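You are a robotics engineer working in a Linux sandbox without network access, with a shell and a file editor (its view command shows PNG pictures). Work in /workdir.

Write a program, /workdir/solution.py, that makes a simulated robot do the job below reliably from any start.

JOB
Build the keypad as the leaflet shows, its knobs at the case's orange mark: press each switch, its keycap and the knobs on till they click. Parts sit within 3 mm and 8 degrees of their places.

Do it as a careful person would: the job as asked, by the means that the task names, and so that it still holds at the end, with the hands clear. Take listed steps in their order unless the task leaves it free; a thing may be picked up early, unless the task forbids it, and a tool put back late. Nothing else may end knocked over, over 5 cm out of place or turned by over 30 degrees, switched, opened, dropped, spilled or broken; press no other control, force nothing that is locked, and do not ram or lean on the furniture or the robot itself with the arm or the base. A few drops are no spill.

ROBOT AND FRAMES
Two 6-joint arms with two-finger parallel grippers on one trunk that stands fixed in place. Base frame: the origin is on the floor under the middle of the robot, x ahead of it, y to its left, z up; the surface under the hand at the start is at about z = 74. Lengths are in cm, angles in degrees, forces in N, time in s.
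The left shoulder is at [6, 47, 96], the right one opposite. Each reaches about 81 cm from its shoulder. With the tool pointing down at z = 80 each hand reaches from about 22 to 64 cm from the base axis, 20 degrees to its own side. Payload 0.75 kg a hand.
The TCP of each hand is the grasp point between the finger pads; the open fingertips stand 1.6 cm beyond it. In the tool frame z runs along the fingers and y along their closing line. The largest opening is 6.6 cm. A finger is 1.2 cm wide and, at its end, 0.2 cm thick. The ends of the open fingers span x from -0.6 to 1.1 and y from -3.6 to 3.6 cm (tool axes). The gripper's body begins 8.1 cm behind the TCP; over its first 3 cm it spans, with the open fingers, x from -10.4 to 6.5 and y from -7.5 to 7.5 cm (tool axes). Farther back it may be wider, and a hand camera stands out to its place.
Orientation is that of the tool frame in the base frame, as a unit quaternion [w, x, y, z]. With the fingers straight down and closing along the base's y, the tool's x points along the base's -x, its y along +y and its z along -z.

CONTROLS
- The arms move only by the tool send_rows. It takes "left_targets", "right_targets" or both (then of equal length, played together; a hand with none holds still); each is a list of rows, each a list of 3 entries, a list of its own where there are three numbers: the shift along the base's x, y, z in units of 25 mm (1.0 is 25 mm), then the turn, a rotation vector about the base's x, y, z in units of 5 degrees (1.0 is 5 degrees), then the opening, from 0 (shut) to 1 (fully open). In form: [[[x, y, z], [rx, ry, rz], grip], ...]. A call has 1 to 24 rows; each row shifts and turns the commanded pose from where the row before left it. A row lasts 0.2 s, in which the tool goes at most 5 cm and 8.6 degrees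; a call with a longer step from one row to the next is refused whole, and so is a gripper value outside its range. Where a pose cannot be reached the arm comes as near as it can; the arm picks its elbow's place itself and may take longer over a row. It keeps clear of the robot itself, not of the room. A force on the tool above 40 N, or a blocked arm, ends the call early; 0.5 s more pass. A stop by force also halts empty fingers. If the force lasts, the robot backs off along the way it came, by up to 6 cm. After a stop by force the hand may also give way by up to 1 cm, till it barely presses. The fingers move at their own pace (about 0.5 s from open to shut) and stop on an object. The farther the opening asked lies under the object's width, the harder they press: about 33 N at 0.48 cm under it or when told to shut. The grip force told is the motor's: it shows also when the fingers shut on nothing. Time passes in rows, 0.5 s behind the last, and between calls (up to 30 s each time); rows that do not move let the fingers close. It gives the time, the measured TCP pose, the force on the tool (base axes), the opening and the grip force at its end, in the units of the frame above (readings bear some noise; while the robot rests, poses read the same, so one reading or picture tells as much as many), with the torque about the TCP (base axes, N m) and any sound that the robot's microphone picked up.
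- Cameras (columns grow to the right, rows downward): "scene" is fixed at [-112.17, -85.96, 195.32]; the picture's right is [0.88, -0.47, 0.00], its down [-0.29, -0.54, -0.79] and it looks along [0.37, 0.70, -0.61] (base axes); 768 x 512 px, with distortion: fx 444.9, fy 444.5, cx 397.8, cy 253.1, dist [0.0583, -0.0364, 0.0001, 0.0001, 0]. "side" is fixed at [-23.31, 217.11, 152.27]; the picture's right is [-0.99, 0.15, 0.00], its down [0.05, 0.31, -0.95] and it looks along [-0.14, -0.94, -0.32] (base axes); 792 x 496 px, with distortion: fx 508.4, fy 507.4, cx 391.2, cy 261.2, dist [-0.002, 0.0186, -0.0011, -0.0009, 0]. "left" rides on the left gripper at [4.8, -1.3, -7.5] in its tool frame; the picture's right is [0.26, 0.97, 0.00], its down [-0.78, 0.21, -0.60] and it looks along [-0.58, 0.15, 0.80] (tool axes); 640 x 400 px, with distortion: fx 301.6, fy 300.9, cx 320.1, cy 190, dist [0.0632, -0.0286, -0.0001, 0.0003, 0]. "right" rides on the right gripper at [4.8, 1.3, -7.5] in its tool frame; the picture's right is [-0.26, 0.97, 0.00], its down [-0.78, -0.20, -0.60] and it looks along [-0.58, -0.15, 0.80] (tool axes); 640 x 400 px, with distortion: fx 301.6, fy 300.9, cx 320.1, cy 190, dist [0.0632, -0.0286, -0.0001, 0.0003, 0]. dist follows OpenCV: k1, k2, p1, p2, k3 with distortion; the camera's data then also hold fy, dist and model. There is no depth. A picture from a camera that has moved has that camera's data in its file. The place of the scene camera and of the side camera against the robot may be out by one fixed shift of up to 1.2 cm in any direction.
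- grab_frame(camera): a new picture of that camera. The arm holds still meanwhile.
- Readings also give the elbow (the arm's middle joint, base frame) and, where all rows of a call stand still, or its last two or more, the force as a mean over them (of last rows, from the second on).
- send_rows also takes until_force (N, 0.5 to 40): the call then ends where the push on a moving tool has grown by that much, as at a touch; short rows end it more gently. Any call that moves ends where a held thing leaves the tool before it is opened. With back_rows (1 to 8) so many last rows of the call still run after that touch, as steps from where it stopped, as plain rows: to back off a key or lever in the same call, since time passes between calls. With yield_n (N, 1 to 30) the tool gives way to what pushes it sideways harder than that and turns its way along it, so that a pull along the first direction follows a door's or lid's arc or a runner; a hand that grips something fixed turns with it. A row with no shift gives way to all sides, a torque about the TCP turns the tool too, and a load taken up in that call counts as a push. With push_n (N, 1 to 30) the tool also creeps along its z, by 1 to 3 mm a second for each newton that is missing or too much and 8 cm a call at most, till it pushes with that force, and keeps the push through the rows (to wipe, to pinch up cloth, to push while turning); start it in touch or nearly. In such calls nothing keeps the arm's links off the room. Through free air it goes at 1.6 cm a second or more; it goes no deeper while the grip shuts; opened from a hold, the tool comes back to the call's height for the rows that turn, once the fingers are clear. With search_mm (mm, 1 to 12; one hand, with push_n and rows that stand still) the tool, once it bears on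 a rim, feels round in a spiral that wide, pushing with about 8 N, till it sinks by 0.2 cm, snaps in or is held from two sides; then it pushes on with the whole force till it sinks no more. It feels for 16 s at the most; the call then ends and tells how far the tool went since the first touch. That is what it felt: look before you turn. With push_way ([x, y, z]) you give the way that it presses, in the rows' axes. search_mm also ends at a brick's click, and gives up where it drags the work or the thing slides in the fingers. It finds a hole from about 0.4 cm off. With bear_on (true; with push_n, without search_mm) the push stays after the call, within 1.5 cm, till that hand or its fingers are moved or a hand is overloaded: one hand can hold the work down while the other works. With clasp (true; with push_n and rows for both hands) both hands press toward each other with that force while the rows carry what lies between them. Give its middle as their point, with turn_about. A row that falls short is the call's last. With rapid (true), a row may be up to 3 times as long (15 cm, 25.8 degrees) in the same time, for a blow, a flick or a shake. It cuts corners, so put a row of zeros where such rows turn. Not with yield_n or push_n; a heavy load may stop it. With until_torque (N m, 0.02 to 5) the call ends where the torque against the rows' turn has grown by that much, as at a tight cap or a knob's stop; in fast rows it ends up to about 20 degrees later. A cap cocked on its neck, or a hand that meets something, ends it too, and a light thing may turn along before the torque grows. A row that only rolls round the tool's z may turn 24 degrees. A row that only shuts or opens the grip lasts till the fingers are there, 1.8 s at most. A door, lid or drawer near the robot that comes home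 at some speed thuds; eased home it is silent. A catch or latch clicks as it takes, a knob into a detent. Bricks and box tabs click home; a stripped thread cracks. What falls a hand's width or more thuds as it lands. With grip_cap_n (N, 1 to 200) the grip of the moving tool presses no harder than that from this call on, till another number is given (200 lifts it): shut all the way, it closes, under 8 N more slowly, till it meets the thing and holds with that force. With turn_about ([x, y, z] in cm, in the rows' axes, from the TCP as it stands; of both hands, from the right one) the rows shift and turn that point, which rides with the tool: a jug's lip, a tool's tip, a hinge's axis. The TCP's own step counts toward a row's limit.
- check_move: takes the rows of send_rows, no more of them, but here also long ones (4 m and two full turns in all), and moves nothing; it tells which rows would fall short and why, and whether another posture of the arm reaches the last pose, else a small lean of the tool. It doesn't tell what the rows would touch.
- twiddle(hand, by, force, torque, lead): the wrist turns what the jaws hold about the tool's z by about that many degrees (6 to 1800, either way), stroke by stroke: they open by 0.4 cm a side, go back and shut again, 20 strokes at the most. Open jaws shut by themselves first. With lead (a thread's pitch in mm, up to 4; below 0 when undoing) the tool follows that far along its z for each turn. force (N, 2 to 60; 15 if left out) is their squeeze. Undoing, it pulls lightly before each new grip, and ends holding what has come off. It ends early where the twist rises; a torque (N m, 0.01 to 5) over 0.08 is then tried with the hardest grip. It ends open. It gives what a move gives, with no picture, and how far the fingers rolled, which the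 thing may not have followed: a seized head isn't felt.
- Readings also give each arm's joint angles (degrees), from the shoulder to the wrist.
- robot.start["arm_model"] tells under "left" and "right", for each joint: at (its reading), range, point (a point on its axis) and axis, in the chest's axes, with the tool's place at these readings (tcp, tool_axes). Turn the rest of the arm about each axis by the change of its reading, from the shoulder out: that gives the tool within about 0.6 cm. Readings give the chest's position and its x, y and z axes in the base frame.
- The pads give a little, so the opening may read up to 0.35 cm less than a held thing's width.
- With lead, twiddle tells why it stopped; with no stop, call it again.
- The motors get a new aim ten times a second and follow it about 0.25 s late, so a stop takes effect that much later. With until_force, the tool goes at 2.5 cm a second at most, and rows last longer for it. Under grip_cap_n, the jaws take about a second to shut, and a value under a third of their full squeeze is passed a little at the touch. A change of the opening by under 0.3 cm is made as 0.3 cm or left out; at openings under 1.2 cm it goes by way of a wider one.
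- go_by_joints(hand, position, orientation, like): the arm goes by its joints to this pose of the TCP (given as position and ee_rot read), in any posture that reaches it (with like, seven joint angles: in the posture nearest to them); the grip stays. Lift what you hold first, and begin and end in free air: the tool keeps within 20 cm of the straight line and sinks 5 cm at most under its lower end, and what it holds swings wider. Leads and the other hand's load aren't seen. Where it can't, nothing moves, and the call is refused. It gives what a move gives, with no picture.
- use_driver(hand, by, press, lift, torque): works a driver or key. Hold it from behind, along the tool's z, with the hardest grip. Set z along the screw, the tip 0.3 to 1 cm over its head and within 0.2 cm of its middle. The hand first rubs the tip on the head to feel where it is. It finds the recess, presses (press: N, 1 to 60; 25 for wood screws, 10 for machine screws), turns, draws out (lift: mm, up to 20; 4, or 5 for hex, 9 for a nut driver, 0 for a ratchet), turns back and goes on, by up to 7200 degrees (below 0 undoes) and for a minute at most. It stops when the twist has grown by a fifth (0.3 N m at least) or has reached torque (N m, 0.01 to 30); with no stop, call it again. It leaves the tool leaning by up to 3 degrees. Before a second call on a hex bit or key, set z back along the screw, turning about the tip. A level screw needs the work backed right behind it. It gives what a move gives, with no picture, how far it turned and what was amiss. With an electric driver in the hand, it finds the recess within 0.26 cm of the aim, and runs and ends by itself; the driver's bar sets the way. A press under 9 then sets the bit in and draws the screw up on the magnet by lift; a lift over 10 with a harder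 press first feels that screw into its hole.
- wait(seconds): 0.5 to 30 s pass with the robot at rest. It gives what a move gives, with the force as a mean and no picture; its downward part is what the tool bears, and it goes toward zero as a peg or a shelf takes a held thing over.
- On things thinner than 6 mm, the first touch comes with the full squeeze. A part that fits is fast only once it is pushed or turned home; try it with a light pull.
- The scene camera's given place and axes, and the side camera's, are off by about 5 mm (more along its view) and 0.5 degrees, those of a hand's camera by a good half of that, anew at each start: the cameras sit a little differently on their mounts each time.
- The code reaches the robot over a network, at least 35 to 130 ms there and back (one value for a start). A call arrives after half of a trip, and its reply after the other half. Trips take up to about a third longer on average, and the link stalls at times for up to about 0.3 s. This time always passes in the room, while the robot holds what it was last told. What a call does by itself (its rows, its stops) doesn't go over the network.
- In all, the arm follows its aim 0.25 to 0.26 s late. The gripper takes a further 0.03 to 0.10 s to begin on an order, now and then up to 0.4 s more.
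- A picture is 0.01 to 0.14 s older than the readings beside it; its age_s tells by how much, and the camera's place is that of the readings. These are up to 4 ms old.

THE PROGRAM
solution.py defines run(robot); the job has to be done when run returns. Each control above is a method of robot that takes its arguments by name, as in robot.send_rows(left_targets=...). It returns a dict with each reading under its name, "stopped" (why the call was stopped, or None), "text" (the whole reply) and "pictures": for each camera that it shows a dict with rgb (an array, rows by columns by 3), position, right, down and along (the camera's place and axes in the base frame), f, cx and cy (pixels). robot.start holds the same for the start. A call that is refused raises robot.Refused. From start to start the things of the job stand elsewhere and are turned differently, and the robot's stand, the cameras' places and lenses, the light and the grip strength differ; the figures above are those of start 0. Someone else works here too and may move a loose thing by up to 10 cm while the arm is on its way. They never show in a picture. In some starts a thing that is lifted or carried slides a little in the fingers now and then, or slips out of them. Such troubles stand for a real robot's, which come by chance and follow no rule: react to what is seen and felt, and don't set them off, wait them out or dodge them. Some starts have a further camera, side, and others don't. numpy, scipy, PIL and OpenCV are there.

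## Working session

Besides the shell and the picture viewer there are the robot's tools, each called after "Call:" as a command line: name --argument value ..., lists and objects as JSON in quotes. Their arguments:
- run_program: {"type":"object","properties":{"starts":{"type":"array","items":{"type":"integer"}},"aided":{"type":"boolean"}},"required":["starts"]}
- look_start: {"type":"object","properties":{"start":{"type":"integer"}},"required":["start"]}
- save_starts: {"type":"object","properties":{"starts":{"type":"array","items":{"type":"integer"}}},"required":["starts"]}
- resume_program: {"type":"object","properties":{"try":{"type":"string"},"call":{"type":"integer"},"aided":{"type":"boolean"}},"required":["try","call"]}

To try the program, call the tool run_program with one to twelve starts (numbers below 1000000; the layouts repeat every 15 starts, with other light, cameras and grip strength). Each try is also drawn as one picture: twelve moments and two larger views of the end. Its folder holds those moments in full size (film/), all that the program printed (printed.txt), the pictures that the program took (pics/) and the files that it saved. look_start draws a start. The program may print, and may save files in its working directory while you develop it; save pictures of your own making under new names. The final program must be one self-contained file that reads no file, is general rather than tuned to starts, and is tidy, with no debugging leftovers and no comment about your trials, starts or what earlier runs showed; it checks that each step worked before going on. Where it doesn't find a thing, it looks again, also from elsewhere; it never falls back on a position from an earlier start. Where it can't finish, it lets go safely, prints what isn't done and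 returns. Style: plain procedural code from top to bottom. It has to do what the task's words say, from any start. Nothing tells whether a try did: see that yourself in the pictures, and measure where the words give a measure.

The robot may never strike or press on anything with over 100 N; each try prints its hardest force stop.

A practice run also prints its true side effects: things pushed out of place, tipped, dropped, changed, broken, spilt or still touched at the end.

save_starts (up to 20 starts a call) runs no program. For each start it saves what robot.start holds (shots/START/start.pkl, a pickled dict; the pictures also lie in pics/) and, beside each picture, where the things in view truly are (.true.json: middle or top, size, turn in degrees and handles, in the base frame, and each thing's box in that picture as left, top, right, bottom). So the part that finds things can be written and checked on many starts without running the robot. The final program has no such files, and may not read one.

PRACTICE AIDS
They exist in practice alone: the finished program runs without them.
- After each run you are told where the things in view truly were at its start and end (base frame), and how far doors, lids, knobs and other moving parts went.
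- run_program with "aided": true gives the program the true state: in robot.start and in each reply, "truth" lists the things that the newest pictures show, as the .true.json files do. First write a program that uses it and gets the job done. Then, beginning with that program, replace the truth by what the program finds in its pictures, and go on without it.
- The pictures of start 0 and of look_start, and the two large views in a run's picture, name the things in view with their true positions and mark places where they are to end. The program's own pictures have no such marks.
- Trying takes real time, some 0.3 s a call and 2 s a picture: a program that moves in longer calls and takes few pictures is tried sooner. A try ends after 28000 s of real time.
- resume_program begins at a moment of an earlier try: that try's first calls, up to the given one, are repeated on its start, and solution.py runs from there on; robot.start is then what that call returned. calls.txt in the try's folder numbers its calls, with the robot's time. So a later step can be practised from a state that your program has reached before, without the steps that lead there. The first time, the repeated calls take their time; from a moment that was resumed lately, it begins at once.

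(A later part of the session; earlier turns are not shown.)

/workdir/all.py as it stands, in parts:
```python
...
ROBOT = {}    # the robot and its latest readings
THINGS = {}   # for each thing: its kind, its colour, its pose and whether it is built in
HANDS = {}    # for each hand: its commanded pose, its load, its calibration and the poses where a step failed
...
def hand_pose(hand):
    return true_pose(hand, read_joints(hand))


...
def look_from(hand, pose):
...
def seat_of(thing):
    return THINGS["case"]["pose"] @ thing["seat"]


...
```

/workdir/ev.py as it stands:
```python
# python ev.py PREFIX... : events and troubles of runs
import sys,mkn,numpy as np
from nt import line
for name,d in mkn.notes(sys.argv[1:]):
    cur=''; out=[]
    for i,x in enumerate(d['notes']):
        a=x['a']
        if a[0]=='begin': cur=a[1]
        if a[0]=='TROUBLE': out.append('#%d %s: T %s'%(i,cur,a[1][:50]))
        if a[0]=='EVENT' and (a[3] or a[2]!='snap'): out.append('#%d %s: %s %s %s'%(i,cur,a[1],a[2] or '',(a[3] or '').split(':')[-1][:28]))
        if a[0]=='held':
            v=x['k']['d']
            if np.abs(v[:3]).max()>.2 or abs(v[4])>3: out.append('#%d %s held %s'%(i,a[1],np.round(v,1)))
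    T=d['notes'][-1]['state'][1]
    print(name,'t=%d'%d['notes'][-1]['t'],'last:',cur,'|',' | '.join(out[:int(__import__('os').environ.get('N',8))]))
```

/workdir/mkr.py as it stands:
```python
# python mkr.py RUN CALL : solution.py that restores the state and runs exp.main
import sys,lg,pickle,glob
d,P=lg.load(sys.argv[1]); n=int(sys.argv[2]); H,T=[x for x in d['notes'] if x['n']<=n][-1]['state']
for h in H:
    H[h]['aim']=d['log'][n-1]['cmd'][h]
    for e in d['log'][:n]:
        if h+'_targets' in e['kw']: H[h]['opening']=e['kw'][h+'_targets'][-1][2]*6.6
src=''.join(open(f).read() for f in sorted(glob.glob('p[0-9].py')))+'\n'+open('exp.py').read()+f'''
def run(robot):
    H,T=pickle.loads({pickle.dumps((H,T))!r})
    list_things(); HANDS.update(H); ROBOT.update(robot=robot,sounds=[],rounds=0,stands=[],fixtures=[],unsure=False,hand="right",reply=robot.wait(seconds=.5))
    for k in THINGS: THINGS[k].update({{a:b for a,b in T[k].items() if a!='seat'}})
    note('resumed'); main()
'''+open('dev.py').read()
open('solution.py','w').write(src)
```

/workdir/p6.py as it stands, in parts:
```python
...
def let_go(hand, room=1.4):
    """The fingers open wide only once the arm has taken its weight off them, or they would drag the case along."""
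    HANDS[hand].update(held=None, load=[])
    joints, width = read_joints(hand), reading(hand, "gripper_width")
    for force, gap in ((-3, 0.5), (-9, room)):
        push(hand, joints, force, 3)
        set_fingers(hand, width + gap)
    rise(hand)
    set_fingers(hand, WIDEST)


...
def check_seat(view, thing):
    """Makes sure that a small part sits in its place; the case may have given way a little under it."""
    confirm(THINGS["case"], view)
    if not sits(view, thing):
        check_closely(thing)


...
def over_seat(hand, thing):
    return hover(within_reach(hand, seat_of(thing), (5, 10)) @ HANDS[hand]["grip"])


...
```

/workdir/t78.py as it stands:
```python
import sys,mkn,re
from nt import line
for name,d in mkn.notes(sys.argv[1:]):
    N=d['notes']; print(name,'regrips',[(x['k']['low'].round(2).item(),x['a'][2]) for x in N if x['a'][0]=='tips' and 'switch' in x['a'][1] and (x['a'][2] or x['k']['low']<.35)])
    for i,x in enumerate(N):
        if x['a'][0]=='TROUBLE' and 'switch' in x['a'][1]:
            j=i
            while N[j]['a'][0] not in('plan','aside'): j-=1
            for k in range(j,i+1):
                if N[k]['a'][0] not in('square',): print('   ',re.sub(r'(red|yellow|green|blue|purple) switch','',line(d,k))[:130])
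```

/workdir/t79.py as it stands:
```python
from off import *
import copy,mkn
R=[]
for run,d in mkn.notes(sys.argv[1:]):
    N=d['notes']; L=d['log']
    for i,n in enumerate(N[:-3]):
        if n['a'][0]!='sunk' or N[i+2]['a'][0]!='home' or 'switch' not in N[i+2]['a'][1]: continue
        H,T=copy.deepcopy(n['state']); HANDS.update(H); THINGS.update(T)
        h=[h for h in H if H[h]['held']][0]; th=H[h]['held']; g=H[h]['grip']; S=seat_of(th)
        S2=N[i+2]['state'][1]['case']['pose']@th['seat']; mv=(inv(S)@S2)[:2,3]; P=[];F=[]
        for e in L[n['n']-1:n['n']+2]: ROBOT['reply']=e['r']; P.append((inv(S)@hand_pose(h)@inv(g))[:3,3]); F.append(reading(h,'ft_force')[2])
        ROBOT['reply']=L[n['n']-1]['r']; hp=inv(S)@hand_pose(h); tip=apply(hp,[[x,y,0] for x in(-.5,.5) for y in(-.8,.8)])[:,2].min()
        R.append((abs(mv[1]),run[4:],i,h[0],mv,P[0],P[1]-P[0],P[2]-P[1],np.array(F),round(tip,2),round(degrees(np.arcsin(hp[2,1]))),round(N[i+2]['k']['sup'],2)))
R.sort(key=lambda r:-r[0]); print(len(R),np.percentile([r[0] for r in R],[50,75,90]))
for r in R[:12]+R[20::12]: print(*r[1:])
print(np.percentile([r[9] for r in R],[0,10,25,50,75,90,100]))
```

```bash
cd /workdir && cat > exp.py <<'E'
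def main():
    h='right'; t=THINGS[HANDS[h]['held']['name']]; t['built']=True
    _r=receive
    def rec(r):
        _r(r); print((inv(seat_of(t))@hand_pose(h)@inv(HANDS[h]['grip']))[:3,3].round(2),r['right_ft_force'],r['right_gripper_width'])
    globals()['receive']=rec; rec(ROBOT['reply'])
    let_go(h,2.5); globals()['receive']=_r
    check_seat(look_from(h, over_seat(h, t)), t)
E
python mkr.py 057_start182/ 455
```

```text
(no output)
```

Call:
resume_program --try "057_start182" --call 455

```text
start 182: the program ran to its end; ended at 730 s after 10 calls; force stops 0; side effects: none; picture: runs/059_start182/film.png
truly, at the start (base frame, cm): keypad case middle [45.5, 9.4, 75.1], turned 164.0 degrees; keypad board middle [39.2, 29.9, 76.7], turned -117.0 degrees; switch plate middle [46.3, 26.3, 76.0], turned -117.0 degrees; red key switch middle [62.4, -20.8, 75.6], turned -83.0 degrees; yellow key switch middle [61.2, -10.1, 75.6], turned -83.0 degrees; green key switch middle [62.8, -24.4, 75.6], turned -83.0 degrees; blue key switch middle [61.6, -13.7, 75.6], turned -83.0 degrees; purple key switch middle [62.0, -17.3, 75.6], turned -83.0 degrees; red keycap middle [46.4, -10.8, 74.5], turned 117.0 degrees; yellow keycap middle [40.6, -14.3, 74.5], turned 93.0 degrees; green keycap middle [55.0, -1.7, 74.5], turned 137.0 degrees; blue keycap middle [53.4, -34.9, 74.5], turned 6.0 degrees; purple keycap middle [52.7, -18.2, 74.5], turned -65.0 degrees; brass knob middle [47.4, -5.9, 74.8], turned -122.0 degrees; brass knob middle [29.5, -14.1, 74.8], turned 138.0 degrees; plate rest middle [42.8, 28.1, 74.9], turned -117.0 degrees
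truly, at the end (base frame, cm): keypad case middle [31.5, 0.3, 75.1], turned 130.0 degrees; keypad board middle [31.5, 0.3, 76.4], turned 130.0 degrees; switch plate middle [31.5, 0.3, 75.9], turned 130.0 degrees; red key switch middle [36.3, -5.4, 76.4], turned 40.0 degrees; yellow key switch middle [34.8, -3.7, 76.4], turned 40.0 degrees; green key switch middle [33.4, -2.0, 76.4], turned 40.0 degrees; blue key switch middle [32.0, -0.3, 76.5], turned 40.0 degrees; purple key switch middle [61.7, -17.5, 75.6], turned -84.0 degrees; red keycap middle [46.4, -10.8, 74.5], turned 117.0 degrees; yellow keycap middle [40.6, -14.3, 74.5], turned 93.0 degrees; green keycap middle [55.0, -1.7, 74.5], turned 137.0 degrees; blue keycap middle [53.4, -34.9, 74.5], turned 6.0 degrees; purple keycap middle [52.7, -18.2, 74.5], turned -65.0 degrees; brass knob middle [47.4, -5.9, 74.8], turned -122.0 degrees; brass knob middle [29.5, -14.1, 74.8], turned 138.0 degrees; plate rest middle [42.8, 28.1, 74.9], turned -117.0 degrees
[0.11 0.02 0.39] [-1.7, -2.4, 8.6] 1.43
[0.12 0.02 0.37] [-8.8, -12.4, 8.9] 1.43
[0.27 0.07 0.47] [-2.7, -2.6, 2.9] 1.92
[ 0.36 -0.32  0.62] [-5.9, -7.9, 0.4] 1.95
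[ 0.42 -0.44  0.62] [8.3, 10.2, -1.3] 3.94
[ 0.45 -0.32  6.21] [0.9, 0.5, -8.3] 3.94
[ 0.39 -0.39  6.3 ] [4.4, 6.3, -6.5] 6.6
{} 111
```

```bash
cd /workdir && sed -i 's/((-3, 0.5), (-9, room))/((-3, 0.9), (-9, room))/' p6.py && sh mk && mkdir -p bak/f4 && cp p?.py bak/f4/
```

```text
(no output)
```

Call:
run_program --starts '[187,188,189,190,191,192,193,194,197,199,200,201]'

```text
start 187: the program ran to its end; ended at 1517 s after 940 calls; force stops 0; side effects: none; picture: runs/060_start187/film.png
truly, at the start (base frame, cm): keypad case middle [51.0, 18.0, 75.1], turned 89.0 degrees; keypad board middle [46.5, 42.3, 76.7], turned -97.0 degrees; switch plate middle [54.4, 41.4, 76.0], turned -97.0 degrees; red key switch middle [58.1, -2.1, 75.6], turned -96.0 degrees; yellow key switch middle [59.2, 8.6, 75.6], turned -96.0 degrees; green key switch middle [57.7, -5.7, 75.6], turned -96.0 degrees; blue key switch middle [58.9, 5.0, 75.6], turned -96.0 degrees; purple key switch middle [58.5, 1.4, 75.6], turned -96.0 degrees; red keycap middle [45.1, -2.9, 74.5], turned -95.0 degrees; yellow keycap middle [36.6, -9.8, 74.5], turned -40.0 degrees; green keycap middle [40.6, 4.8, 74.5], turned 72.0 degrees; blue keycap middle [53.4, -15.4, 74.5], turned 144.0 degrees; purple keycap middle [40.9, -6.4, 74.5], turned -128.0 degrees; brass knob middle [31.3, -3.7, 74.8], turned -163.0 degrees; brass knob middle [43.6, -10.5, 74.8], turned 12.0 degrees; plate rest middle [50.4, 41.9, 74.9], turned -97.0 degrees
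truly, at the end (base frame, cm): keypad case middle [28.9, 10.5, 75.1], turned 101.0 degrees; keypad board middle [29.0, 10.6, 76.4], turned 101.0 degrees; switch plate middle [29.0, 10.5, 75.9], turned 101.0 degrees; red key switch middle [30.4, 3.3, 76.4], turned -79.0 degrees; yellow key switch middle [30.0, 5.5, 76.4], turned 11.0 degrees; green key switch middle [29.6, 7.6, 76.4], turned 11.0 degrees; blue key switch middle [29.1, 9.8, 76.4], turned 11.0 degrees; purple key switch middle [28.7, 11.9, 76.4], turned 11.0 degrees; red keycap middle [30.4, 3.3, 77.5], turned -79.0 degrees; yellow keycap middle [30.0, 5.5, 77.5], turned -79.0 degrees; green keycap middle [29.6, 7.6, 77.5], turned -169.0 degrees; blue keycap middle [29.1, 9.8, 77.5], turned -169.0 degrees; purple keycap middle [28.7, 11.9, 77.5], turned 11.0 degrees; brass knob middle [27.5, 17.8, 77.2], turned 28.0 degrees; brass knob middle [28.1, 14.9, 77.2], turned 23.0 degrees; plate rest middle [50.4, 41.9, 74.9], turned -97.0 degrees
The keypad is built.
{} 411

start 188: the program ran to its end; ended at 1436 s after 865 calls; force stops 0; side effects: none; picture: runs/060_start188/film.png
truly, at the start (base frame, cm): keypad case middle [51.7, 8.7, 75.1], turned -57.0 degrees; keypad board middle [43.8, 34.1, 76.7], turned -65.0 degrees; switch plate middle [51.0, 37.5, 76.0], turned -65.0 degrees; red key switch middle [60.0, -16.3, 75.6], turned -81.0 degrees; green key switch middle [60.6, -19.9, 75.6], turned -81.0 degrees; purple key switch middle [59.5, -12.8, 75.6], turned -81.0 degrees; red keycap middle [33.4, 1.8, 74.5], turned 9.0 degrees; yellow keycap middle [35.8, -15.0, 74.5], turned -97.0 degrees; green keycap middle [49.7, -5.5, 74.5], turned -121.0 degrees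; blue keycap middle [62.0, -26.8, 74.5], turned -165.0 degrees; purple keycap middle [51.5, -22.7, 74.5], turned -97.0 degrees; brass knob middle [40.7, -8.8, 74.8], turned -166.0 degrees; plate rest middle [47.4, 35.8, 74.9], turned -65.0 degrees; switch holder middle [59.5, -12.8, 74.4], turned -81.0 degrees; leaflet middle [74.2, 7.3, 87.3], turned -89.0 degrees
truly, at the end (base frame, cm): keypad case middle [30.5, 0.9, 75.1], turned -81.0 degrees; keypad board middle [30.5, 1.0, 76.4], turned -81.0 degrees; switch plate middle [30.5, 1.0, 75.9], turned -81.0 degrees; red key switch middle [29.3, 8.3, 76.4], turned 9.0 degrees; yellow key switch middle [29.7, 6.1, 76.4], turned 10.0 degrees; green key switch middle [30.0, 3.9, 76.4], turned 10.0 degrees; blue key switch middle [30.4, 1.8, 76.4], turned 10.0 degrees; purple key switch middle [30.7, -0.4, 76.4], turned 9.0 degrees; red keycap middle [29.3, 8.3, 77.5], turned -171.0 degrees; yellow keycap middle [29.7, 6.1, 77.5], turned 99.0 degrees; blue keycap middle [30.4, 1.8, 77.5], turned -81.0 degrees; purple keycap middle [30.7, -0.4, 77.5], turned 10.0 degrees; brass knob middle [31.7, -6.3, 77.2], turned -157.0 degrees; brass knob middle [31.2, -3.4, 77.2], turned 47.0 degrees; plate rest middle [47.4, 35.8, 74.9], turned -65.0 degrees; gold thumb nut middle [46.0, 70.0, 74.6], turned -90.0 degrees
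The keypad is built.
{} 403

start 189: the program ran to its end; ended at 1589 s after 971 calls; force stops 0; side effects: none; picture: runs/060_start189/film.png
truly, at the start (base frame, cm): keypad case middle [52.0, 4.7, 75.1], turned -131.0 degrees; keypad board middle [41.8, 28.7, 76.7], turned -93.0 degrees; switch plate middle [49.8, 28.3, 76.0], turned -93.0 degrees; red key switch middle [59.5, -25.1, 75.6], turned -90.0 degrees; yellow key switch middle [59.5, -14.3, 75.6], turned -90.0 degrees; green key switch middle [59.5, -28.7, 75.6], turned -90.0 degrees; blue key switch middle [59.5, -17.9, 75.6], turned -90.0 degrees; purple key switch middle [59.5, -21.5, 75.6], turned -90.0 degrees; red keycap middle [37.6, -12.3, 74.5], turned 46.0 degrees; yellow keycap middle [49.2, -22.4, 74.5], turned 158.0 degrees; green keycap middle [53.2, -12.6, 74.5], turned -9.0 degrees; blue keycap middle [43.8, -32.1, 74.5], turned -107.0 degrees; purple keycap middle [46.7, -7.9, 74.5], turned -127.0 degrees; brass knob middle [35.5, -2.7, 74.8], turned -130.0 degrees; brass knob middle [42.5, -12.3, 74.8], turned -166.0 degrees; plate rest middle [45.8, 28.5, 74.9], turned -93.0 degrees
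truly, at the end (base frame, cm): keypad case middle [32.9, -2.4, 75.1], turned -180.0 degrees; keypad board middle [32.9, -2.3, 76.4], turned -180.0 degrees; switch plate middle [32.9, -2.3, 75.9], turned -180.0 degrees; blue key switch middle [33.7, -2.3, 76.4], turned 90.0 degrees; purple key switch middle [31.5, -2.3, 76.4], turned 91.0 degrees; red keycap middle [40.3, -2.3, 77.5], turned -180.0 degrees; green keycap middle [35.9, -2.3, 77.5], turned 0.0 degrees; purple keycap middle [31.5, -2.3, 77.5], turned 0.0 degrees; brass knob middle [28.5, -2.4, 77.2], turned -64.0 degrees; brass knob middle [25.5, -2.4, 77.2], turned 14.0 degrees; plate rest middle [45.8, 28.5, 74.9], turned -93.0 degrees; gold thumb nut middle [46.0, 65.0, 74.6], turned -90.0 degrees; lithium cell middle [53.8, 62.3, 77.6], turned -90.0 degrees; lithium cell middle [53.8, 67.5, 77.6], turned -90.0 degrees; lithium cell middle [59.2, 62.3, 77.6], turned -90.0 degrees; cell block middle [56.5, 67.5, 74.8], turned -90.0 degrees
A step failed: the fingers missed the red cap
A step failed: the red cap isn't where it was
The keypad is built.
{'the fingers missed the red cap': 1, "the red cap isn't where it was": 1} 460

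start 190: the program ran to its end; ended at 1282 s after 822 calls; force stops 0; side effects: none; picture: runs/060_start190/film.png
truly, at the start (base frame, cm): keypad case middle [46.3, 3.5, 75.1], turned 147.0 degrees; keypad board middle [52.1, 31.5, 76.7], turned -104.0 degrees; switch plate middle [59.9, 29.7, 76.0], turned -104.0 degrees; red key switch middle [62.5, -23.9, 75.6], turned -89.0 degrees; yellow key switch middle [62.2, -13.1, 75.6], turned -89.0 degrees; green key switch middle [62.5, -27.5, 75.6], turned -89.0 degrees; blue key switch middle [62.3, -16.7, 75.6], turned -89.0 degrees; purple key switch middle [62.4, -20.3, 75.6], turned -89.0 degrees; red keycap middle [56.6, -14.4, 74.5], turned -65.0 degrees; yellow keycap middle [49.5, -18.8, 74.5], turned -26.0 degrees; green keycap middle [47.2, -12.8, 74.5], turned -138.0 degrees; blue keycap middle [45.5, -31.8, 74.5], turned 161.0 degrees; purple keycap middle [51.1, -24.9, 74.5], turned 70.0 degrees; brass knob middle [56.9, -8.3, 74.8], turned -128.0 degrees; brass knob middle [44.9, -22.1, 74.8], turned 122.0 degrees; switch holder middle [62.4, -20.3, 74.4], turned -89.0 degrees
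truly, at the end (base frame, cm): keypad case middle [34.3, -1.7, 75.1], turned 137.0 degrees; keypad board middle [34.3, -1.7, 76.4], turned 137.0 degrees; switch plate middle [34.3, -1.7, 75.9], turned 137.0 degrees; red key switch middle [39.7, -6.7, 76.4], turned 47.0 degrees; yellow key switch middle [38.1, -5.2, 76.4], turned 47.0 degrees; green key switch middle [36.5, -3.7, 76.4], turned 46.0 degrees; blue key switch middle [34.9, -2.2, 76.4], turned 47.0 degrees; purple key switch middle [33.2, -0.7, 76.4], turned 47.0 degrees; red keycap middle [39.7, -6.7, 77.5], turned 46.0 degrees; yellow keycap middle [38.1, -5.2, 77.5], turned 47.0 degrees; green keycap middle [36.5, -3.7, 77.5], turned 47.0 degrees; blue keycap middle [34.9, -2.2, 77.5], turned 136.0 degrees; purple keycap middle [33.2, -0.7, 77.5], turned 137.0 degrees; brass knob middle [31.1, 1.3, 77.2], turned -21.0 degrees; brass knob middle [28.9, 3.4, 77.2], turned 80.0 degrees; lithium cell middle [53.8, 62.3, 77.6], turned -90.0 degrees
The keypad is built.
{} 421

start 191: the program ran to its end; ended at 1403 s after 838 calls; force stops 0; side effects: none; picture: runs/060_start191/film.png
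truly, at the start (base frame, cm): keypad case middle [52.7, 14.5, 75.1], turned 165.0 degrees; keypad board middle [40.2, 35.2, 76.7], turned -96.0 degrees; switch plate middle [48.2, 34.3, 76.0], turned -96.0 degrees; red key switch middle [60.2, -22.4, 75.6], turned -86.0 degrees; yellow key switch middle [59.6, -11.6, 75.6], turned -86.0 degrees; green key switch middle [60.5, -26.0, 75.6], turned -86.0 degrees; blue key switch middle [59.8, -15.2, 75.6], turned -86.0 degrees; purple key switch middle [60.0, -18.8, 75.6], turned -86.0 degrees; red keycap middle [37.5, -6.9, 74.5], turned -173.0 degrees; yellow keycap middle [46.9, -19.6, 74.5], turned 107.0 degrees; green keycap middle [55.1, 5.8, 74.5], turned 128.0 degrees; blue keycap middle [61.9, -31.8, 74.5], turned 113.0 degrees; purple keycap middle [51.9, -5.2, 74.5], turned 107.0 degrees; brass knob middle [40.2, 1.7, 74.8], turned -9.0 degrees; brass knob middle [41.2, -14.3, 74.8], turned -11.0 degrees; plate rest middle [44.2, 34.7, 74.9], turned -96.0 degrees
truly, at the end (base frame, cm): keypad case middle [29.5, 4.0, 75.1], turned -100.0 degrees; keypad board middle [29.5, 3.9, 76.4], turned -100.0 degrees; switch plate middle [29.5, 3.9, 75.9], turned -100.0 degrees; red key switch middle [30.7, 11.2, 76.4], turned -9.0 degrees; yellow key switch middle [30.4, 9.1, 76.4], turned -9.0 degrees; green key switch middle [30.0, 6.9, 76.4], turned -10.0 degrees; blue key switch middle [29.6, 4.7, 76.4], turned -10.0 degrees; purple key switch middle [29.3, 2.6, 76.4], turned -10.0 degrees; red keycap middle [30.7, 11.2, 77.5], turned -10.0 degrees; yellow keycap middle [30.4, 9.1, 77.5], turned 80.0 degrees; green keycap middle [30.0, 6.9, 77.5], turned -100.0 degrees; blue keycap middle [29.6, 4.7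, 77.5], turned 169.0 degrees; purple keycap middle [29.3, 2.6, 77.5], turned 170.0 degrees; brass knob middle [28.2, -3.4, 77.2], turned -19.0 degrees; brass knob middle [28.7, -0.4, 77.2], turned -20.0 degrees; plate rest middle [44.2, 34.7, 74.9], turned -96.0 degrees
The keypad is built.
{} 417

start 192: the program ran to its end; ended at 1829 s after 1155 calls; force stops 0; side effects: none; picture: runs/060_start192/film.png
truly, at the start (base frame, cm): keypad case middle [43.1, -1.0, 75.1], turned -7.0 degrees; keypad board middle [51.1, 21.1, 76.7], turned -100.0 degrees; switch plate middle [59.0, 19.8, 76.0], turned -100.0 degrees; red key switch middle [62.5, -24.2, 75.6], turned -97.0 degrees; yellow key switch middle [63.9, -13.5, 75.6], turned -97.0 degrees; green key switch middle [62.1, -27.8, 75.6], turned -97.0 degrees; blue key switch middle [63.4, -17.0, 75.6], turned -97.0 degrees; purple key switch middle [63.0, -20.6, 75.6], turned -97.0 degrees; red keycap middle [44.8, -25.1, 74.5], turned 114.0 degrees; yellow keycap middle [55.5, -21.1, 74.5], turned 42.0 degrees; green keycap middle [57.1, -8.1, 74.5], turned -134.0 degrees; blue keycap middle [56.3, -28.2, 74.5], turned 96.0 degrees; purple keycap middle [54.6, -14.2, 74.5], turned 3.0 degrees; brass knob middle [46.5, -18.7, 74.8], turned -127.0 degrees; brass knob middle [39.3, -22.6, 74.8], turned 84.0 degrees; switch holder middle [63.0, -20.6, 74.4], turned -97.0 degrees
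truly, at the end (base frame, cm): keypad case middle [36.3, -4.1, 75.1], turned -31.0 degrees; keypad board middle [36.3, -4.1, 76.4], turned -31.0 degrees; switch plate middle [36.3, -4.1, 75.9], turned -31.0 degrees; red key switch middle [30.0, -0.3, 76.4], turned 59.0 degrees; yellow key switch middle [31.9, -1.4, 76.4], turned 59.0 degrees; green key switch middle [33.8, -2.6, 76.4], turned -121.0 degrees; blue key switch middle [35.6, -3.7, 76.4], turned 149.0 degrees; purple key switch middle [37.5, -4.8, 76.4], turned -121.0 degrees; red keycap middle [30.0, -0.3, 77.5], turned 59.0 degrees; yellow keycap middle [31.9, -1.4, 77.5], turned -30.0 degrees; green keycap middle [33.8, -2.6, 77.5], turned 150.0 degrees; blue keycap middle [35.6, -3.7, 77.5], turned 60.0 degrees; brass knob middle [40.1, -6.4, 77.2], turned -158.0 degrees; brass knob middle [42.7, -7.9, 77.2], turned -128.0 degrees; gold thumb nut middle [46.0, 60.0, 74.6], turned -90.0 degrees; lithium cell middle [53.8, 57.3, 77.6], turned -90.0 degrees
A step failed: the plate doesn't lie flat in the case
A step failed: stopped in row 11 (right hand): the held thing left the tool; the commanded pose is now the measured one
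A step failed: the blue cap isn't where it was
The keypad is built.
{"the plate doesn't lie flat in the case": 1, 'stopped in row 11 (right hand): the held': 1, "the blue cap isn't where it was": 1} 401

start 193: the program ran to its end; ended at 1599 s after 990 calls; force stops 0; side effects: none; picture: runs/060_start193/film.png
truly, at the start (base frame, cm): keypad case middle [48.1, 13.2, 75.1], turned -157.0 degrees; keypad board middle [52.1, 35.1, 76.7], turned -83.0 degrees; switch plate middle [60.1, 36.0, 76.0], turned -83.0 degrees; red key switch middle [63.7, -23.3, 75.6], turned -80.0 degrees; yellow key switch middle [61.8, -12.7, 75.6], turned -80.0 degrees; green key switch middle [64.4, -26.9, 75.6], turned -80.0 degrees; blue key switch middle [62.4, -16.2, 75.6], turned -80.0 degrees; purple key switch middle [63.1, -19.8, 75.6], turned -80.0 degrees; red keycap middle [46.5, -14.9, 74.5], turned -161.0 degrees; yellow keycap middle [51.8, -22.6, 74.5], turned 94.0 degrees; green keycap middle [57.1, 1.1, 74.5], turned 81.0 degrees; blue keycap middle [37.4, -26.7, 74.5], turned 109.0 degrees; purple keycap middle [56.5, -21.1, 74.5], turned -105.0 degrees; brass knob middle [40.1, -3.2, 74.8], turned 64.0 degrees; brass knob middle [36.1, -16.6, 74.8], turned 66.0 degrees; switch holder middle [63.1, -19.8, 74.4], turned -80.0 degrees
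truly, at the end (base frame, cm): keypad case middle [29.7, -1.7, 75.1], turned -86.0 degrees; keypad board middle [29.7, -1.7, 76.4], turned -86.0 degrees; switch plate middle [29.7, -1.7, 75.9], turned -86.0 degrees; green key switch middle [29.5, 1.3, 76.4], turned 5.0 degrees; blue key switch middle [29.6, -0.9, 76.4], turned 4.0 degrees; purple key switch middle [29.8, -3.1, 76.4], turned -176.0 degrees; red keycap middle [29.2, 5.7, 77.5], turned -176.0 degrees; yellow keycap middle [29.3, 3.5, 77.5], turned -176.0 degrees; green keycap middle [29.5, 1.3, 77.5], turned 94.0 degrees; blue keycap middle [29.6, -0.9, 77.5], turned 4.0 degrees; purple keycap middle [29.8, -3.1, 77.5], turned -176.0 degrees; brass knob middle [30.2, -9.1, 77.2], turned 68.0 degrees; brass knob middle [30.0, -6.1, 77.2], turned 70.0 degrees; plate rest middle [56.1, 35.5, 74.9], turned -83.0 degrees; gold thumb nut middle [46.0, 70.0, 74.6], turned -90.0 degrees; lithium cell middle [53.8, 67.3, 77.6], turned -90.0 degrees
A step failed: the yellow switch doesn't sit in its place
The keypad is built.
{"the yellow switch doesn't sit in its pla": 1} 453

start 194: the program ran to its end; ended at 1660 s after 997 calls; force stops 0; side effects: none; picture: runs/060_start194/film.png
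truly, at the start (base frame, cm): keypad case middle [50.3, 6.9, 75.1], turned -4.0 degrees; keypad board middle [49.5, 37.1, 76.7], turned -101.0 degrees; switch plate middle [57.4, 35.6, 76.0], turned -101.0 degrees; red key switch middle [58.7, -23.5, 75.6], turned -80.0 degrees; yellow key switch middle [56.9, -12.8, 75.6], turned -80.0 degrees; green key switch middle [59.3, -27.0, 75.6], turned -80.0 degrees; blue key switch middle [57.5, -16.4, 75.6], turned -80.0 degrees; purple key switch middle [58.1, -19.9, 75.6], turned -80.0 degrees; red keycap middle [43.3, -2.7, 74.5], turned -167.0 degrees; yellow keycap middle [43.8, -24.5, 74.5], turned 1.0 degrees; green keycap middle [52.7, -3.9, 74.5], turned 38.0 degrees; blue keycap middle [62.2, -35.4, 74.5], turned 27.0 degrees; purple keycap middle [50.2, -18.8, 74.5], turned 77.0 degrees; brass knob middle [49.5, -13.9, 74.8], turned 172.0 degrees; brass knob middle [40.9, -9.1, 74.8], turned 175.0 degrees; switch holder middle [58.1, -19.9, 74.4], turned -80.0 degrees
truly, at the end (base frame, cm): keypad case middle [30.5, 0.6, 75.1], turned 89.0 degrees; keypad board middle [30.6, 0.6, 76.4], turned 89.0 degrees; switch plate middle [30.6, 0.6, 75.9], turned 89.0 degrees; red key switch middle [30.5, -6.8, 76.4], turned -1.0 degrees; yellow key switch middle [30.5, -4.6, 76.4], turned 179.0 degrees; green key switch middle [30.5, -2.4, 76.4], turned -1.0 degrees; blue key switch middle [30.6, -0.2, 76.4], turned 0.0 degrees; purple key switch middle [30.6, 2.0, 76.4], turned 0.0 degrees; red keycap middle [30.5, -6.8, 77.5], turned 90.0 degrees; yellow keycap middle [30.5, -4.6, 77.5], turned -90.0 degrees; green keycap middle [30.5, -2.4, 77.5], turned 89.0 degrees; blue keycap middle [30.6, -0.2,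 77.5], turned 89.0 degrees; purple keycap middle [30.6, 2.0, 77.5], turned 180.0 degrees; brass knob middle [30.6, 5.0, 77.2], turned -101.0 degrees; brass knob middle [30.7, 8.0, 77.2], turned -98.0 degrees; plate rest middle [53.4, 36.4, 74.9], turned -101.0 degrees
A step failed: the yellow switch doesn't sit in its place
A step failed: the blue cap isn't where it was
The keypad is built.
{"the yellow switch doesn't sit in its pla": 1, "the blue cap isn't where it was": 1} 414

start 197: the program ran to its end; ended at 1834 s after 1164 calls; force stops 0; side effects: none; picture: runs/060_start197/film.png
truly, at the start (base frame, cm): keypad case middle [45.5, 9.4, 75.1], turned 164.0 degrees; keypad board middle [39.2, 29.9, 76.7], turned -117.0 degrees; switch plate middle [46.3, 26.3, 76.0], turned -117.0 degrees; red key switch middle [62.4, -20.8, 75.6], turned -83.0 degrees; yellow key switch middle [61.2, -10.1, 75.6], turned -83.0 degrees; green key switch middle [62.8, -24.4, 75.6], turned -83.0 degrees; blue key switch middle [61.6, -13.7, 75.6], turned -83.0 degrees; purple key switch middle [62.0, -17.3, 75.6], turned -83.0 degrees; red keycap middle [46.4, -10.8, 74.5], turned 117.0 degrees; yellow keycap middle [40.6, -14.3, 74.5], turned 93.0 degrees; green keycap middle [55.0, -1.7, 74.5], turned 137.0 degrees; blue keycap middle [53.4, -34.9, 74.5], turned 6.0 degrees; purple keycap middle [52.7, -18.2, 74.5], turned -65.0 degrees; brass knob middle [47.4, -5.9, 74.8], turned -122.0 degrees; brass knob middle [29.5, -14.1, 74.8], turned 138.0 degrees; switch holder middle [62.0, -17.3, 74.4], turned -83.0 degrees
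truly, at the end (base frame, cm): keypad case middle [33.2, 0.0, 75.1], turned 164.0 degrees; keypad board middle [33.2, 0.1, 76.4], turned 164.0 degrees; switch plate middle [33.2, 0.1, 75.9], turned 164.0 degrees; red key switch middle [40.3, -2.0, 76.4], turned -106.0 degrees; yellow key switch middle [38.2, -1.4, 76.4], turned -106.0 degrees; green key switch middle [36.1, -0.8, 76.4], turned -106.0 degrees; blue key switch middle [34.0, -0.2, 76.4], turned 74.0 degrees; purple key switch middle [31.9, 0.5, 76.4], turned 165.0 degrees; red keycap middle [40.3, -2.0, 77.5], turned -16.0 degrees; yellow keycap middle [38.2, -1.4, 77.5], turned 164.0 degrees; green keycap middle [36.1, -0.8, 77.5], turned 164.0 degrees; blue keycap middle [34.0, -0.2, 77.5], turned -107.0 degrees; purple keycap middle [31.9, 0.5, 77.5], turned 164.0 degrees; brass knob middle [26.1, 2.1, 77.2], turned 13.0 degrees; brass knob middle [29.0, 1.3, 77.2], turned 123.0 degrees; plate rest middle [42.8, 28.1, 74.9], turned -117.0 degrees
A step failed: the case isn't where it was
A step failed: stopped in row 6 (right hand): the held thing left the tool; the commanded pose is now the measured one
The keypad is built.
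{"the case isn't where it was": 1, 'stopped in row 6 (right hand): the held ': 1} 448

start 199: the program ran to its end; ended at 1817 s after 1133 calls; force stops 0; side effects: none; picture: runs/060_start199/film.png
truly, at the start (base frame, cm): keypad case middle [53.2, 1.1, 75.1], turned -19.0 degrees; keypad board middle [48.3, 23.0, 76.7], turned -123.0 degrees; switch plate middle [55.0, 18.7, 76.0], turned -123.0 degrees; red key switch middle [59.7, -30.2, 75.6], turned -117.0 degrees; yellow key switch middle [64.5, -20.6, 75.6], turned -117.0 degrees; green key switch middle [58.1, -33.4, 75.6], turned -117.0 degrees; blue key switch middle [62.9, -23.8, 75.6], turned -117.0 degrees; purple key switch middle [61.3, -27.0, 75.6], turned -117.0 degrees; red keycap middle [48.5, -16.0, 74.5], turned -86.0 degrees; yellow keycap middle [35.3, -28.2, 74.5], turned 108.0 degrees; green keycap middle [48.0, -9.1, 74.5], turned 176.0 degrees; blue keycap middle [41.8, -38.0, 74.5], turned -159.0 degrees; purple keycap middle [43.2, -31.1, 74.5], turned -116.0 degrees; brass knob middle [48.4, -22.3, 74.8], turned -108.0 degrees; brass knob middle [41.7, -26.6, 74.8], turned -143.0 degrees; switch holder middle [61.3, -27.0, 74.4], turned -117.0 degrees
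truly, at the end (base frame, cm): keypad case middle [35.0, 1.0, 75.1], turned -30.0 degrees; keypad board middle [35.0, 1.0, 76.4], turned -30.0 degrees; switch plate middle [35.0, 1.0, 75.9], turned -30.0 degrees; red key switch middle [28.6, 4.7, 76.4], turned 61.0 degrees; yellow key switch middle [30.5, 3.6, 76.4], turned 150.0 degrees; green key switch middle [32.4, 2.5, 76.4], turned 60.0 degrees; blue key switch middle [34.3, 1.4, 76.4], turned 60.0 degrees; purple key switch middle [36.2, 0.3, 76.4], turned 150.0 degrees; red keycap middle [28.6, 4.7, 77.5], turned 60.0 degrees; yellow keycap middle [30.5, 3.6, 77.5], turned 60.0 degrees; green keycap middle [32.4, 2.5, 77.5], turned -120.0 degrees; blue keycap middle [34.3, 1.4, 77.5], turned -30.0 degrees; purple keycap middle [36.2, 0.3, 77.5], turned -30.0 degrees; brass knob middle [41.4, -2.7, 77.2], turned -48.0 degrees; brass knob middle [38.8, -1.2, 77.2], turned 6.0 degrees; gold thumb nut middle [46.0, 60.0, 74.6], turned -90.0 degrees
A step failed: stopped in row 8 (right hand): the held thing left the tool; the commanded pose is now the measured one
A step failed: stopped in row 9 (right hand): the held thing left the tool; the commanded pose is now the measured one
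The keypad is built.
{'stopped in row 8 (right hand): the held ': 1, 'stopped in row 9 (right hand): the held ': 1} 438

start 200: the program ran to its end; ended at 1892 s after 1156 calls; force stops 0; side effects: none; picture: runs/060_start200/film.png
truly, at the start (base frame, cm): keypad case middle [52.5, 3.6, 75.1], turned -15.0 degrees; keypad board middle [50.5, 28.1, 76.7], turned -72.0 degrees; switch plate middle [58.1, 30.5, 76.0], turned -72.0 degrees; red key switch middle [60.0, -24.8, 75.6], turned -102.0 degrees; yellow key switch middle [62.2, -14.3, 75.6], turned -102.0 degrees; green key switch middle [59.2, -28.4, 75.6], turned -102.0 degrees; blue key switch middle [61.4, -17.8, 75.6], turned -102.0 degrees; purple key switch middle [60.7, -21.3, 75.6], turned -102.0 degrees; red keycap middle [44.2, -6.0, 74.5], turned 3.0 degrees; yellow keycap middle [43.1, -21.8, 74.5], turned -59.0 degrees; green keycap middle [61.0, -5.8, 74.5], turned -68.0 degrees; blue keycap middle [49.4, -29.5, 74.5], turned -40.0 degrees; purple keycap middle [51.9, -21.4, 74.5], turned 123.0 degrees; brass knob middle [53.7, -15.4, 74.8], turned -92.0 degrees; brass knob middle [39.8, -15.7, 74.8], turned 132.0 degrees; switch holder middle [60.7, -21.3, 74.4], turned -102.0 degrees
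truly, at the end (base frame, cm): keypad case middle [38.3, 3.0, 75.1], turned 33.0 degrees; keypad board middle [38.3, 3.0, 76.4], turned 33.0 degrees; switch plate middle [38.3, 3.0, 75.9], turned 33.0 degrees; green key switch middle [35.7, 1.4, 76.4], turned -57.0 degrees; blue key switch middle [37.6, 2.6, 76.4], turned -146.0 degrees; purple key switch middle [39.4, 3.8, 76.4], turned -57.0 degrees; red keycap middle [32.1, -1.0, 77.5], turned 33.0 degrees; green keycap middle [35.8, 1.4, 77.5], turned 33.0 degrees; gold thumb nut middle [46.0, 65.0, 74.6], turned -90.0 degrees; lithium cell middle [53.8, 62.3, 77.6], turned -90.0 degrees; plate rest middle [54.3, 29.3, 74.9], turned -72.0 degrees; lithium cell middle [53.8, 67.5, 77.6], turned -90.0 degrees; lithium cell middle [59.2, 62.3, 77.6], turned -90.0 degrees; cell block middle [56.5, 67.5, 74.8], turned -90.0 degrees; lithium cell middle [53.8, 72.7, 77.6], turned -90.0 degrees; lithium cell middle [59.2, 67.5, 77.6], turned -90.0 degrees
A step failed: stopped in row 12 (right hand): the held thing left the tool; the commanded pose is now the measured one
The keypad is built.
{'stopped in row 12 (right hand): the held': 1} 432

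start 201: the program ran to its end; ended at 1577 s after 929 calls; force stops 0; side effects: none; picture: runs/060_start201/film.png
truly, at the start (base frame, cm): keypad case middle [46.5, 6.2, 75.1], turned -163.0 degrees; keypad board middle [56.0, 30.6, 76.7], turned -78.0 degrees; switch plate middle [63.8, 32.3, 76.0], turned -78.0 degrees; red key switch middle [64.5, -17.9, 75.6], turned -81.0 degrees; yellow key switch middle [62.9, -7.2, 75.6], turned -81.0 degrees; green key switch middle [65.1, -21.5, 75.6], turned -81.0 degrees; blue key switch middle [63.4, -10.8, 75.6], turned -81.0 degrees; purple key switch middle [64.0, -14.4, 75.6], turned -81.0 degrees; red keycap middle [37.6, -2.6, 74.5], turned -147.0 degrees; yellow keycap middle [58.4, -22.3, 74.5], turned -105.0 degrees; green keycap middle [42.8, -5.6, 74.5], turned 73.0 degrees; blue keycap middle [47.4, -34.5, 74.5], turned -75.0 degrees; purple keycap middle [46.9, -11.0, 74.5], turned 8.0 degrees; brass knob middle [29.9, -2.7, 74.8], turned -69.0 degrees; brass knob middle [55.9, -6.7, 74.8], turned -114.0 degrees
truly, at the end (base frame, cm): keypad case middle [28.9, 12.0, 75.1], turned 103.0 degrees; keypad board middle [29.0, 12.0, 76.4], turned 103.0 degrees; switch plate middle [29.0, 12.0, 75.9], turned 103.0 degrees; purple key switch middle [28.6, 13.4, 76.4], turned 13.0 degrees; red keycap middle [30.6, 4.8, 77.5], turned -78.0 degrees; yellow keycap middle [30.1, 6.9, 77.5], turned -78.0 degrees; green keycap middle [29.6, 9.1, 77.5], turned -168.0 degrees; blue keycap middle [29.1, 11.2, 77.5], turned 103.0 degrees; purple keycap middle [28.6, 13.4, 77.5], turned 12.0 degrees; brass knob middle [27.3, 19.2, 77.2], turned 124.0 degrees; brass knob middle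 [28.0, 16.3, 77.2], turned 96.0 degrees; gold thumb nut middle [46.0, 70.0, 74.6], turned -90.0 degrees; lithium cell middle [53.8, 67.3, 77.6], turned -90.0 degrees; plate rest middle [59.9, 31.4, 74.9], turned -78.0 degrees; lithium cell middle [59.2, 67.3, 77.6], turned -90.0 degrees; lithium cell middle [53.8, 72.5, 77.6], turned -90.0 degrees
A step failed: the yellow cap isn't where it was
The keypad is built.
{"the yellow cap isn't where it was": 1} 435
```

```bash
cd /workdir && cat mkf && sh mkf && wc solution.py && awk 'length>120' solution.py | head && grep -n "note\|pickle\|open(" solution.py | head; python -m pyflakes solution.py 2>&1 | head
```

```text
cat p[0-9].py | grep -v '^ *note(' > solution.py
 1695 10549 82500 solution.py
python3.13: No module named pyflakes
```

```bash
cd /workdir && python t78.py 060 2>&1 | tail -30; python t79.py 060 2>&1 | tail -15; N=30 python ev.py 060 2>&1 | tail -60
```

```text
    #93 c371 descend right 0 miss=[0.10 -0.04 -0.08]
    #94 c378 pressed  [] f=[-8.00 -20.40 23.40] at=[-0.02 -0.06 0.11]
    #95 c384 fit case True n=584 sup=0.98 moved=[0.03 0.03 -0.01] yaw=0.01 tilt=0.12
    #96 c384 home  n=89 sup=0.80 d=[0.05 -0.02 -0.01 0.01 -0.01 1.64] far=0.08
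    #98 c398 examined  0.73 3 at=[29.46 3.97 76.17] tilt=20.00 yaw=-87.67 lift=-1.03
    #99 c398 TROUBLE the  doesn't sit in its place 
060_start194 regrips []
    #74 c293 plan  0.95 right 
    #75 c299 fit  True n=82 sup=0.99 moved=[0.05 0.00 0.00] yaw=-1.05 tilt=0.00
    #76 c304 descend right 0 miss=[0.05 -0.07 -0.14]
    #77 c305 tips  0 low=0.46
    #78 c306 grip  width=1.46 lean=-15.00
    #79 c308 held  n=58 sup=0.86 d=[-0.01 0.00 0.02 4.28 0.68 -0.05] tilt=4.19
    #80 c313 held  n=58 sup=0.91 d=[0.01 0.01 -0.01 2.75 -0.07 -0.04] tilt=3.03
    #81 c313 fit case True n=379 sup=0.92 moved=[0.04 -0.03 -0.04] yaw=-0.20 tilt=0.07
    #82 c318 descend right 0 miss=[0.01 -0.03 0.05]
    #83 c320 sunk 2 at=[0.02 -0.02 0.19] f=[2.30 8.30 13.40]
    #84 c329 fit case True n=622 sup=0.85 moved=[-0.10 -0.03 -0.00] yaw=0.03 tilt=0.07
    #85 c329 home  n=89 sup=0.85 d=[0.03 -0.15 0.01 0.01 0.02 4.21] far=0.22
    #86 c334 fit case True n=582 sup=0.88 moved=[-0.01 0.04 0.03] yaw=-0.02 tilt=0.12
    #87 c339 descend right 0 miss=[0.07 0.01 0.02]
    #88 c348 pressed  [] f=[-3.00 -6.40 33.60] at=[0.04 0.00 0.07]
    #89 c354 fit case True n=583 sup=0.89 moved=[0.03 -0.02 -0.01] yaw=-0.11 tilt=0.08
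    #90 c354 home  n=89 sup=0.75 d=[0.08 -0.10 0.01 0.01 0.02 7.69] far=0.28
    #92 c368 examined  0.74 3 at=[30.40 -4.72 76.04] tilt=20.00 yaw=-177.67 lift=-0.90
    #93 c368 TROUBLE the  doesn't sit in its place 
060_start197 regrips [(0.26, 0), (0.61, 0.12), (0.26, 0), (0.64, 0.12), (0.31, 0), (0.57, 0.12), (0.21, 0)]
060_start199 regrips [(0.26, 0), (0.66, 0.12), (0.17, 0), (0.31, 0)]
060_start200 regrips [(0.26, 0), (0.75, 0.12), (0.26, 0), (0.28, 0), (0.57, 0.12)]
060_start201 regrips []
start200 65 r [0.04 0.17] [0.07 0.11 0.11] [0.03 0.01 0.03] [0.26 0.13 0.07] [9.7 0.1 0.9] 0.57 -2 1.0
start187 77 r [0.03 0.14] [ 0.04 -0.04  0.17] [ 0.02 -0.02  0.01] [-0.01 -0.24  0.04] [11.9  2.2  1. ] 0.66 5 1.0
start189 117 r [0.  0.1] [-0.04  0.05  0.09] [-0.01 -0.01 -0.01] [-0.03 -0.12  0.05] [9.5 3.3 0.9] 0.61 -3 0.9
start197 131 r [0.04 0.1 ] [ 0.04 -0.03  0.25] [ 0.   -0.01 -0.01] [-0.01 -0.08  0.11] [10.4  1.9  0. ] 0.6 -6 0.93
start194 83 r [-0.03  0.09] [ 0.02 -0.02  0.19] [-0.    0.    0.03] [-0.05 -0.33  0.07] [13.4  3.9  2.4] 0.53 -7 0.85
start189 97 r [0.01 0.07] [ 0.   -0.04  0.22] [-0.    0.   -0.02] [ 0.05 -0.31  0.1 ] [10.6  5.4  0.7] 0.64 -7 0.98
start193 64 r [-0.   -0.07] [ 0.01 -0.03  0.11] [-0.03  0.05  0.03] [-0.05  0.22  0.04] [9.8 1.  2. ] 0.59 2 1.0
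start193 89 r [-0.04 -0.07] [-0.16 -0.01  0.19] [-0.06  0.02  0.03] [-0.04  0.22  0.08] [9.2 2.2 0.5] 0.57 1 0.74
start187 163 l [-0.01  0.07] [0.01 0.01 0.32] [0.   0.   0.02] [ 0.02 -0.31  0.08] [11.8  2.8  2.9] 0.65 9 0.87
start193 110 l [0.06 0.07] [0.13 0.05 0.05] [ 0.04  0.01 -0.01] [0.02 0.02 0.02] [12.1  3.8  0.2] 0.74 3 0.99
start200 111 r [0.   0.03] [0.01 0.03 0.12] [0.04 0.   0.02] [0.26 0.07 0.01] [9.3 4.9 1.3] 0.94 -1 1.0
start187 142 l [ 0.03 -0.02] [0.01 0.   0.14] [ 0.01 -0.01  0.03] [-0.02 -0.01  0.01] [11.4  2.   2.4] 0.74 2 1.0
start201 83 r [ 0.05 -0.01] [0.06 0.03 0.23] [ 0.04 -0.01  0.01] [ 0.02 -0.05  0.03] [11.   3.1  1.1] 0.8 3 0.95
start200 173 r [0.02 0.  ] [0.01 0.02 0.03] [ 0.01 -0.01  0.1 ] [0.22 0.06 0.02] [8.3 1.  1.3] 0.7 -2 1.0
[0.45 0.54 0.59 0.65 0.71 0.82 0.98]
060_start187 t=1511 last: outer knob | 
060_start188 t=1428 last: outer knob | #61 plate held [-0.2 -0.  -0.2  0.   1.2  0.2]
060_start189 t=1581 last: outer knob | #173 red cap: T the fingers missed the red cap | #176 red cap: T the red cap isn't where it was
060_start190 t=1274 last: outer knob | 
060_start191 t=1395 last: outer knob | 
060_start192 t=1820 last: outer knob | #56 plate: T the plate doesn't lie flat in the case | #137 blue switch: rise thud  the held thing left the too | #138 blue switch: T stopped in row 11 (right hand): the held thing lef | #157 blue switch held [-0.3 -0.  -0.1  3.  -0.3 -0. ] | #158 blue switch held [-0.3 -0.  -0.1  3.2 -0.2 -0.1] | #268 blue cap: T the blue cap isn't where it was
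060_start193 t=1592 last: outer knob | #99 yellow switch: T the yellow switch doesn't sit in its place | #217 green cap held [-0.5 -0.   0.  -0.2 -1.   0.1]
060_start194 t=1651 last: outer knob | #93 yellow switch: T the yellow switch doesn't sit in its place | #231 blue cap: T the blue cap isn't where it was
060_start197 t=1826 last: outer knob | #22 board: T the case isn't where it was | #73 plate held [ 0.2  0.  -0.5 -0.1  4.2  0.1] | #170 purple switch: travel   the held thing left the too | #171 purple switch: T stopped in row 6 (right hand): the held thing left
060_start199 t=1808 last: outer knob | #36 board held [-0.   0.  -0.2 -0.2  3.4  0.1] | #94 yellow switch: glide thud  the held thing left the too | #95 yellow switch: T stopped in row 8 (right hand): the held thing left | #167 blue switch: travel   the held thing left the too | #168 blue switch: T stopped in row 9 (right hand): the held thing left
060_start200 t=1881 last: outer knob | #133 blue switch: travel thud  the held thing left the too | #134 blue switch: T stopped in row 12 (right hand): the held thing lef
060_start201 t=1571 last: outer knob | #168 yellow cap: T the yellow cap isn't where it was
```

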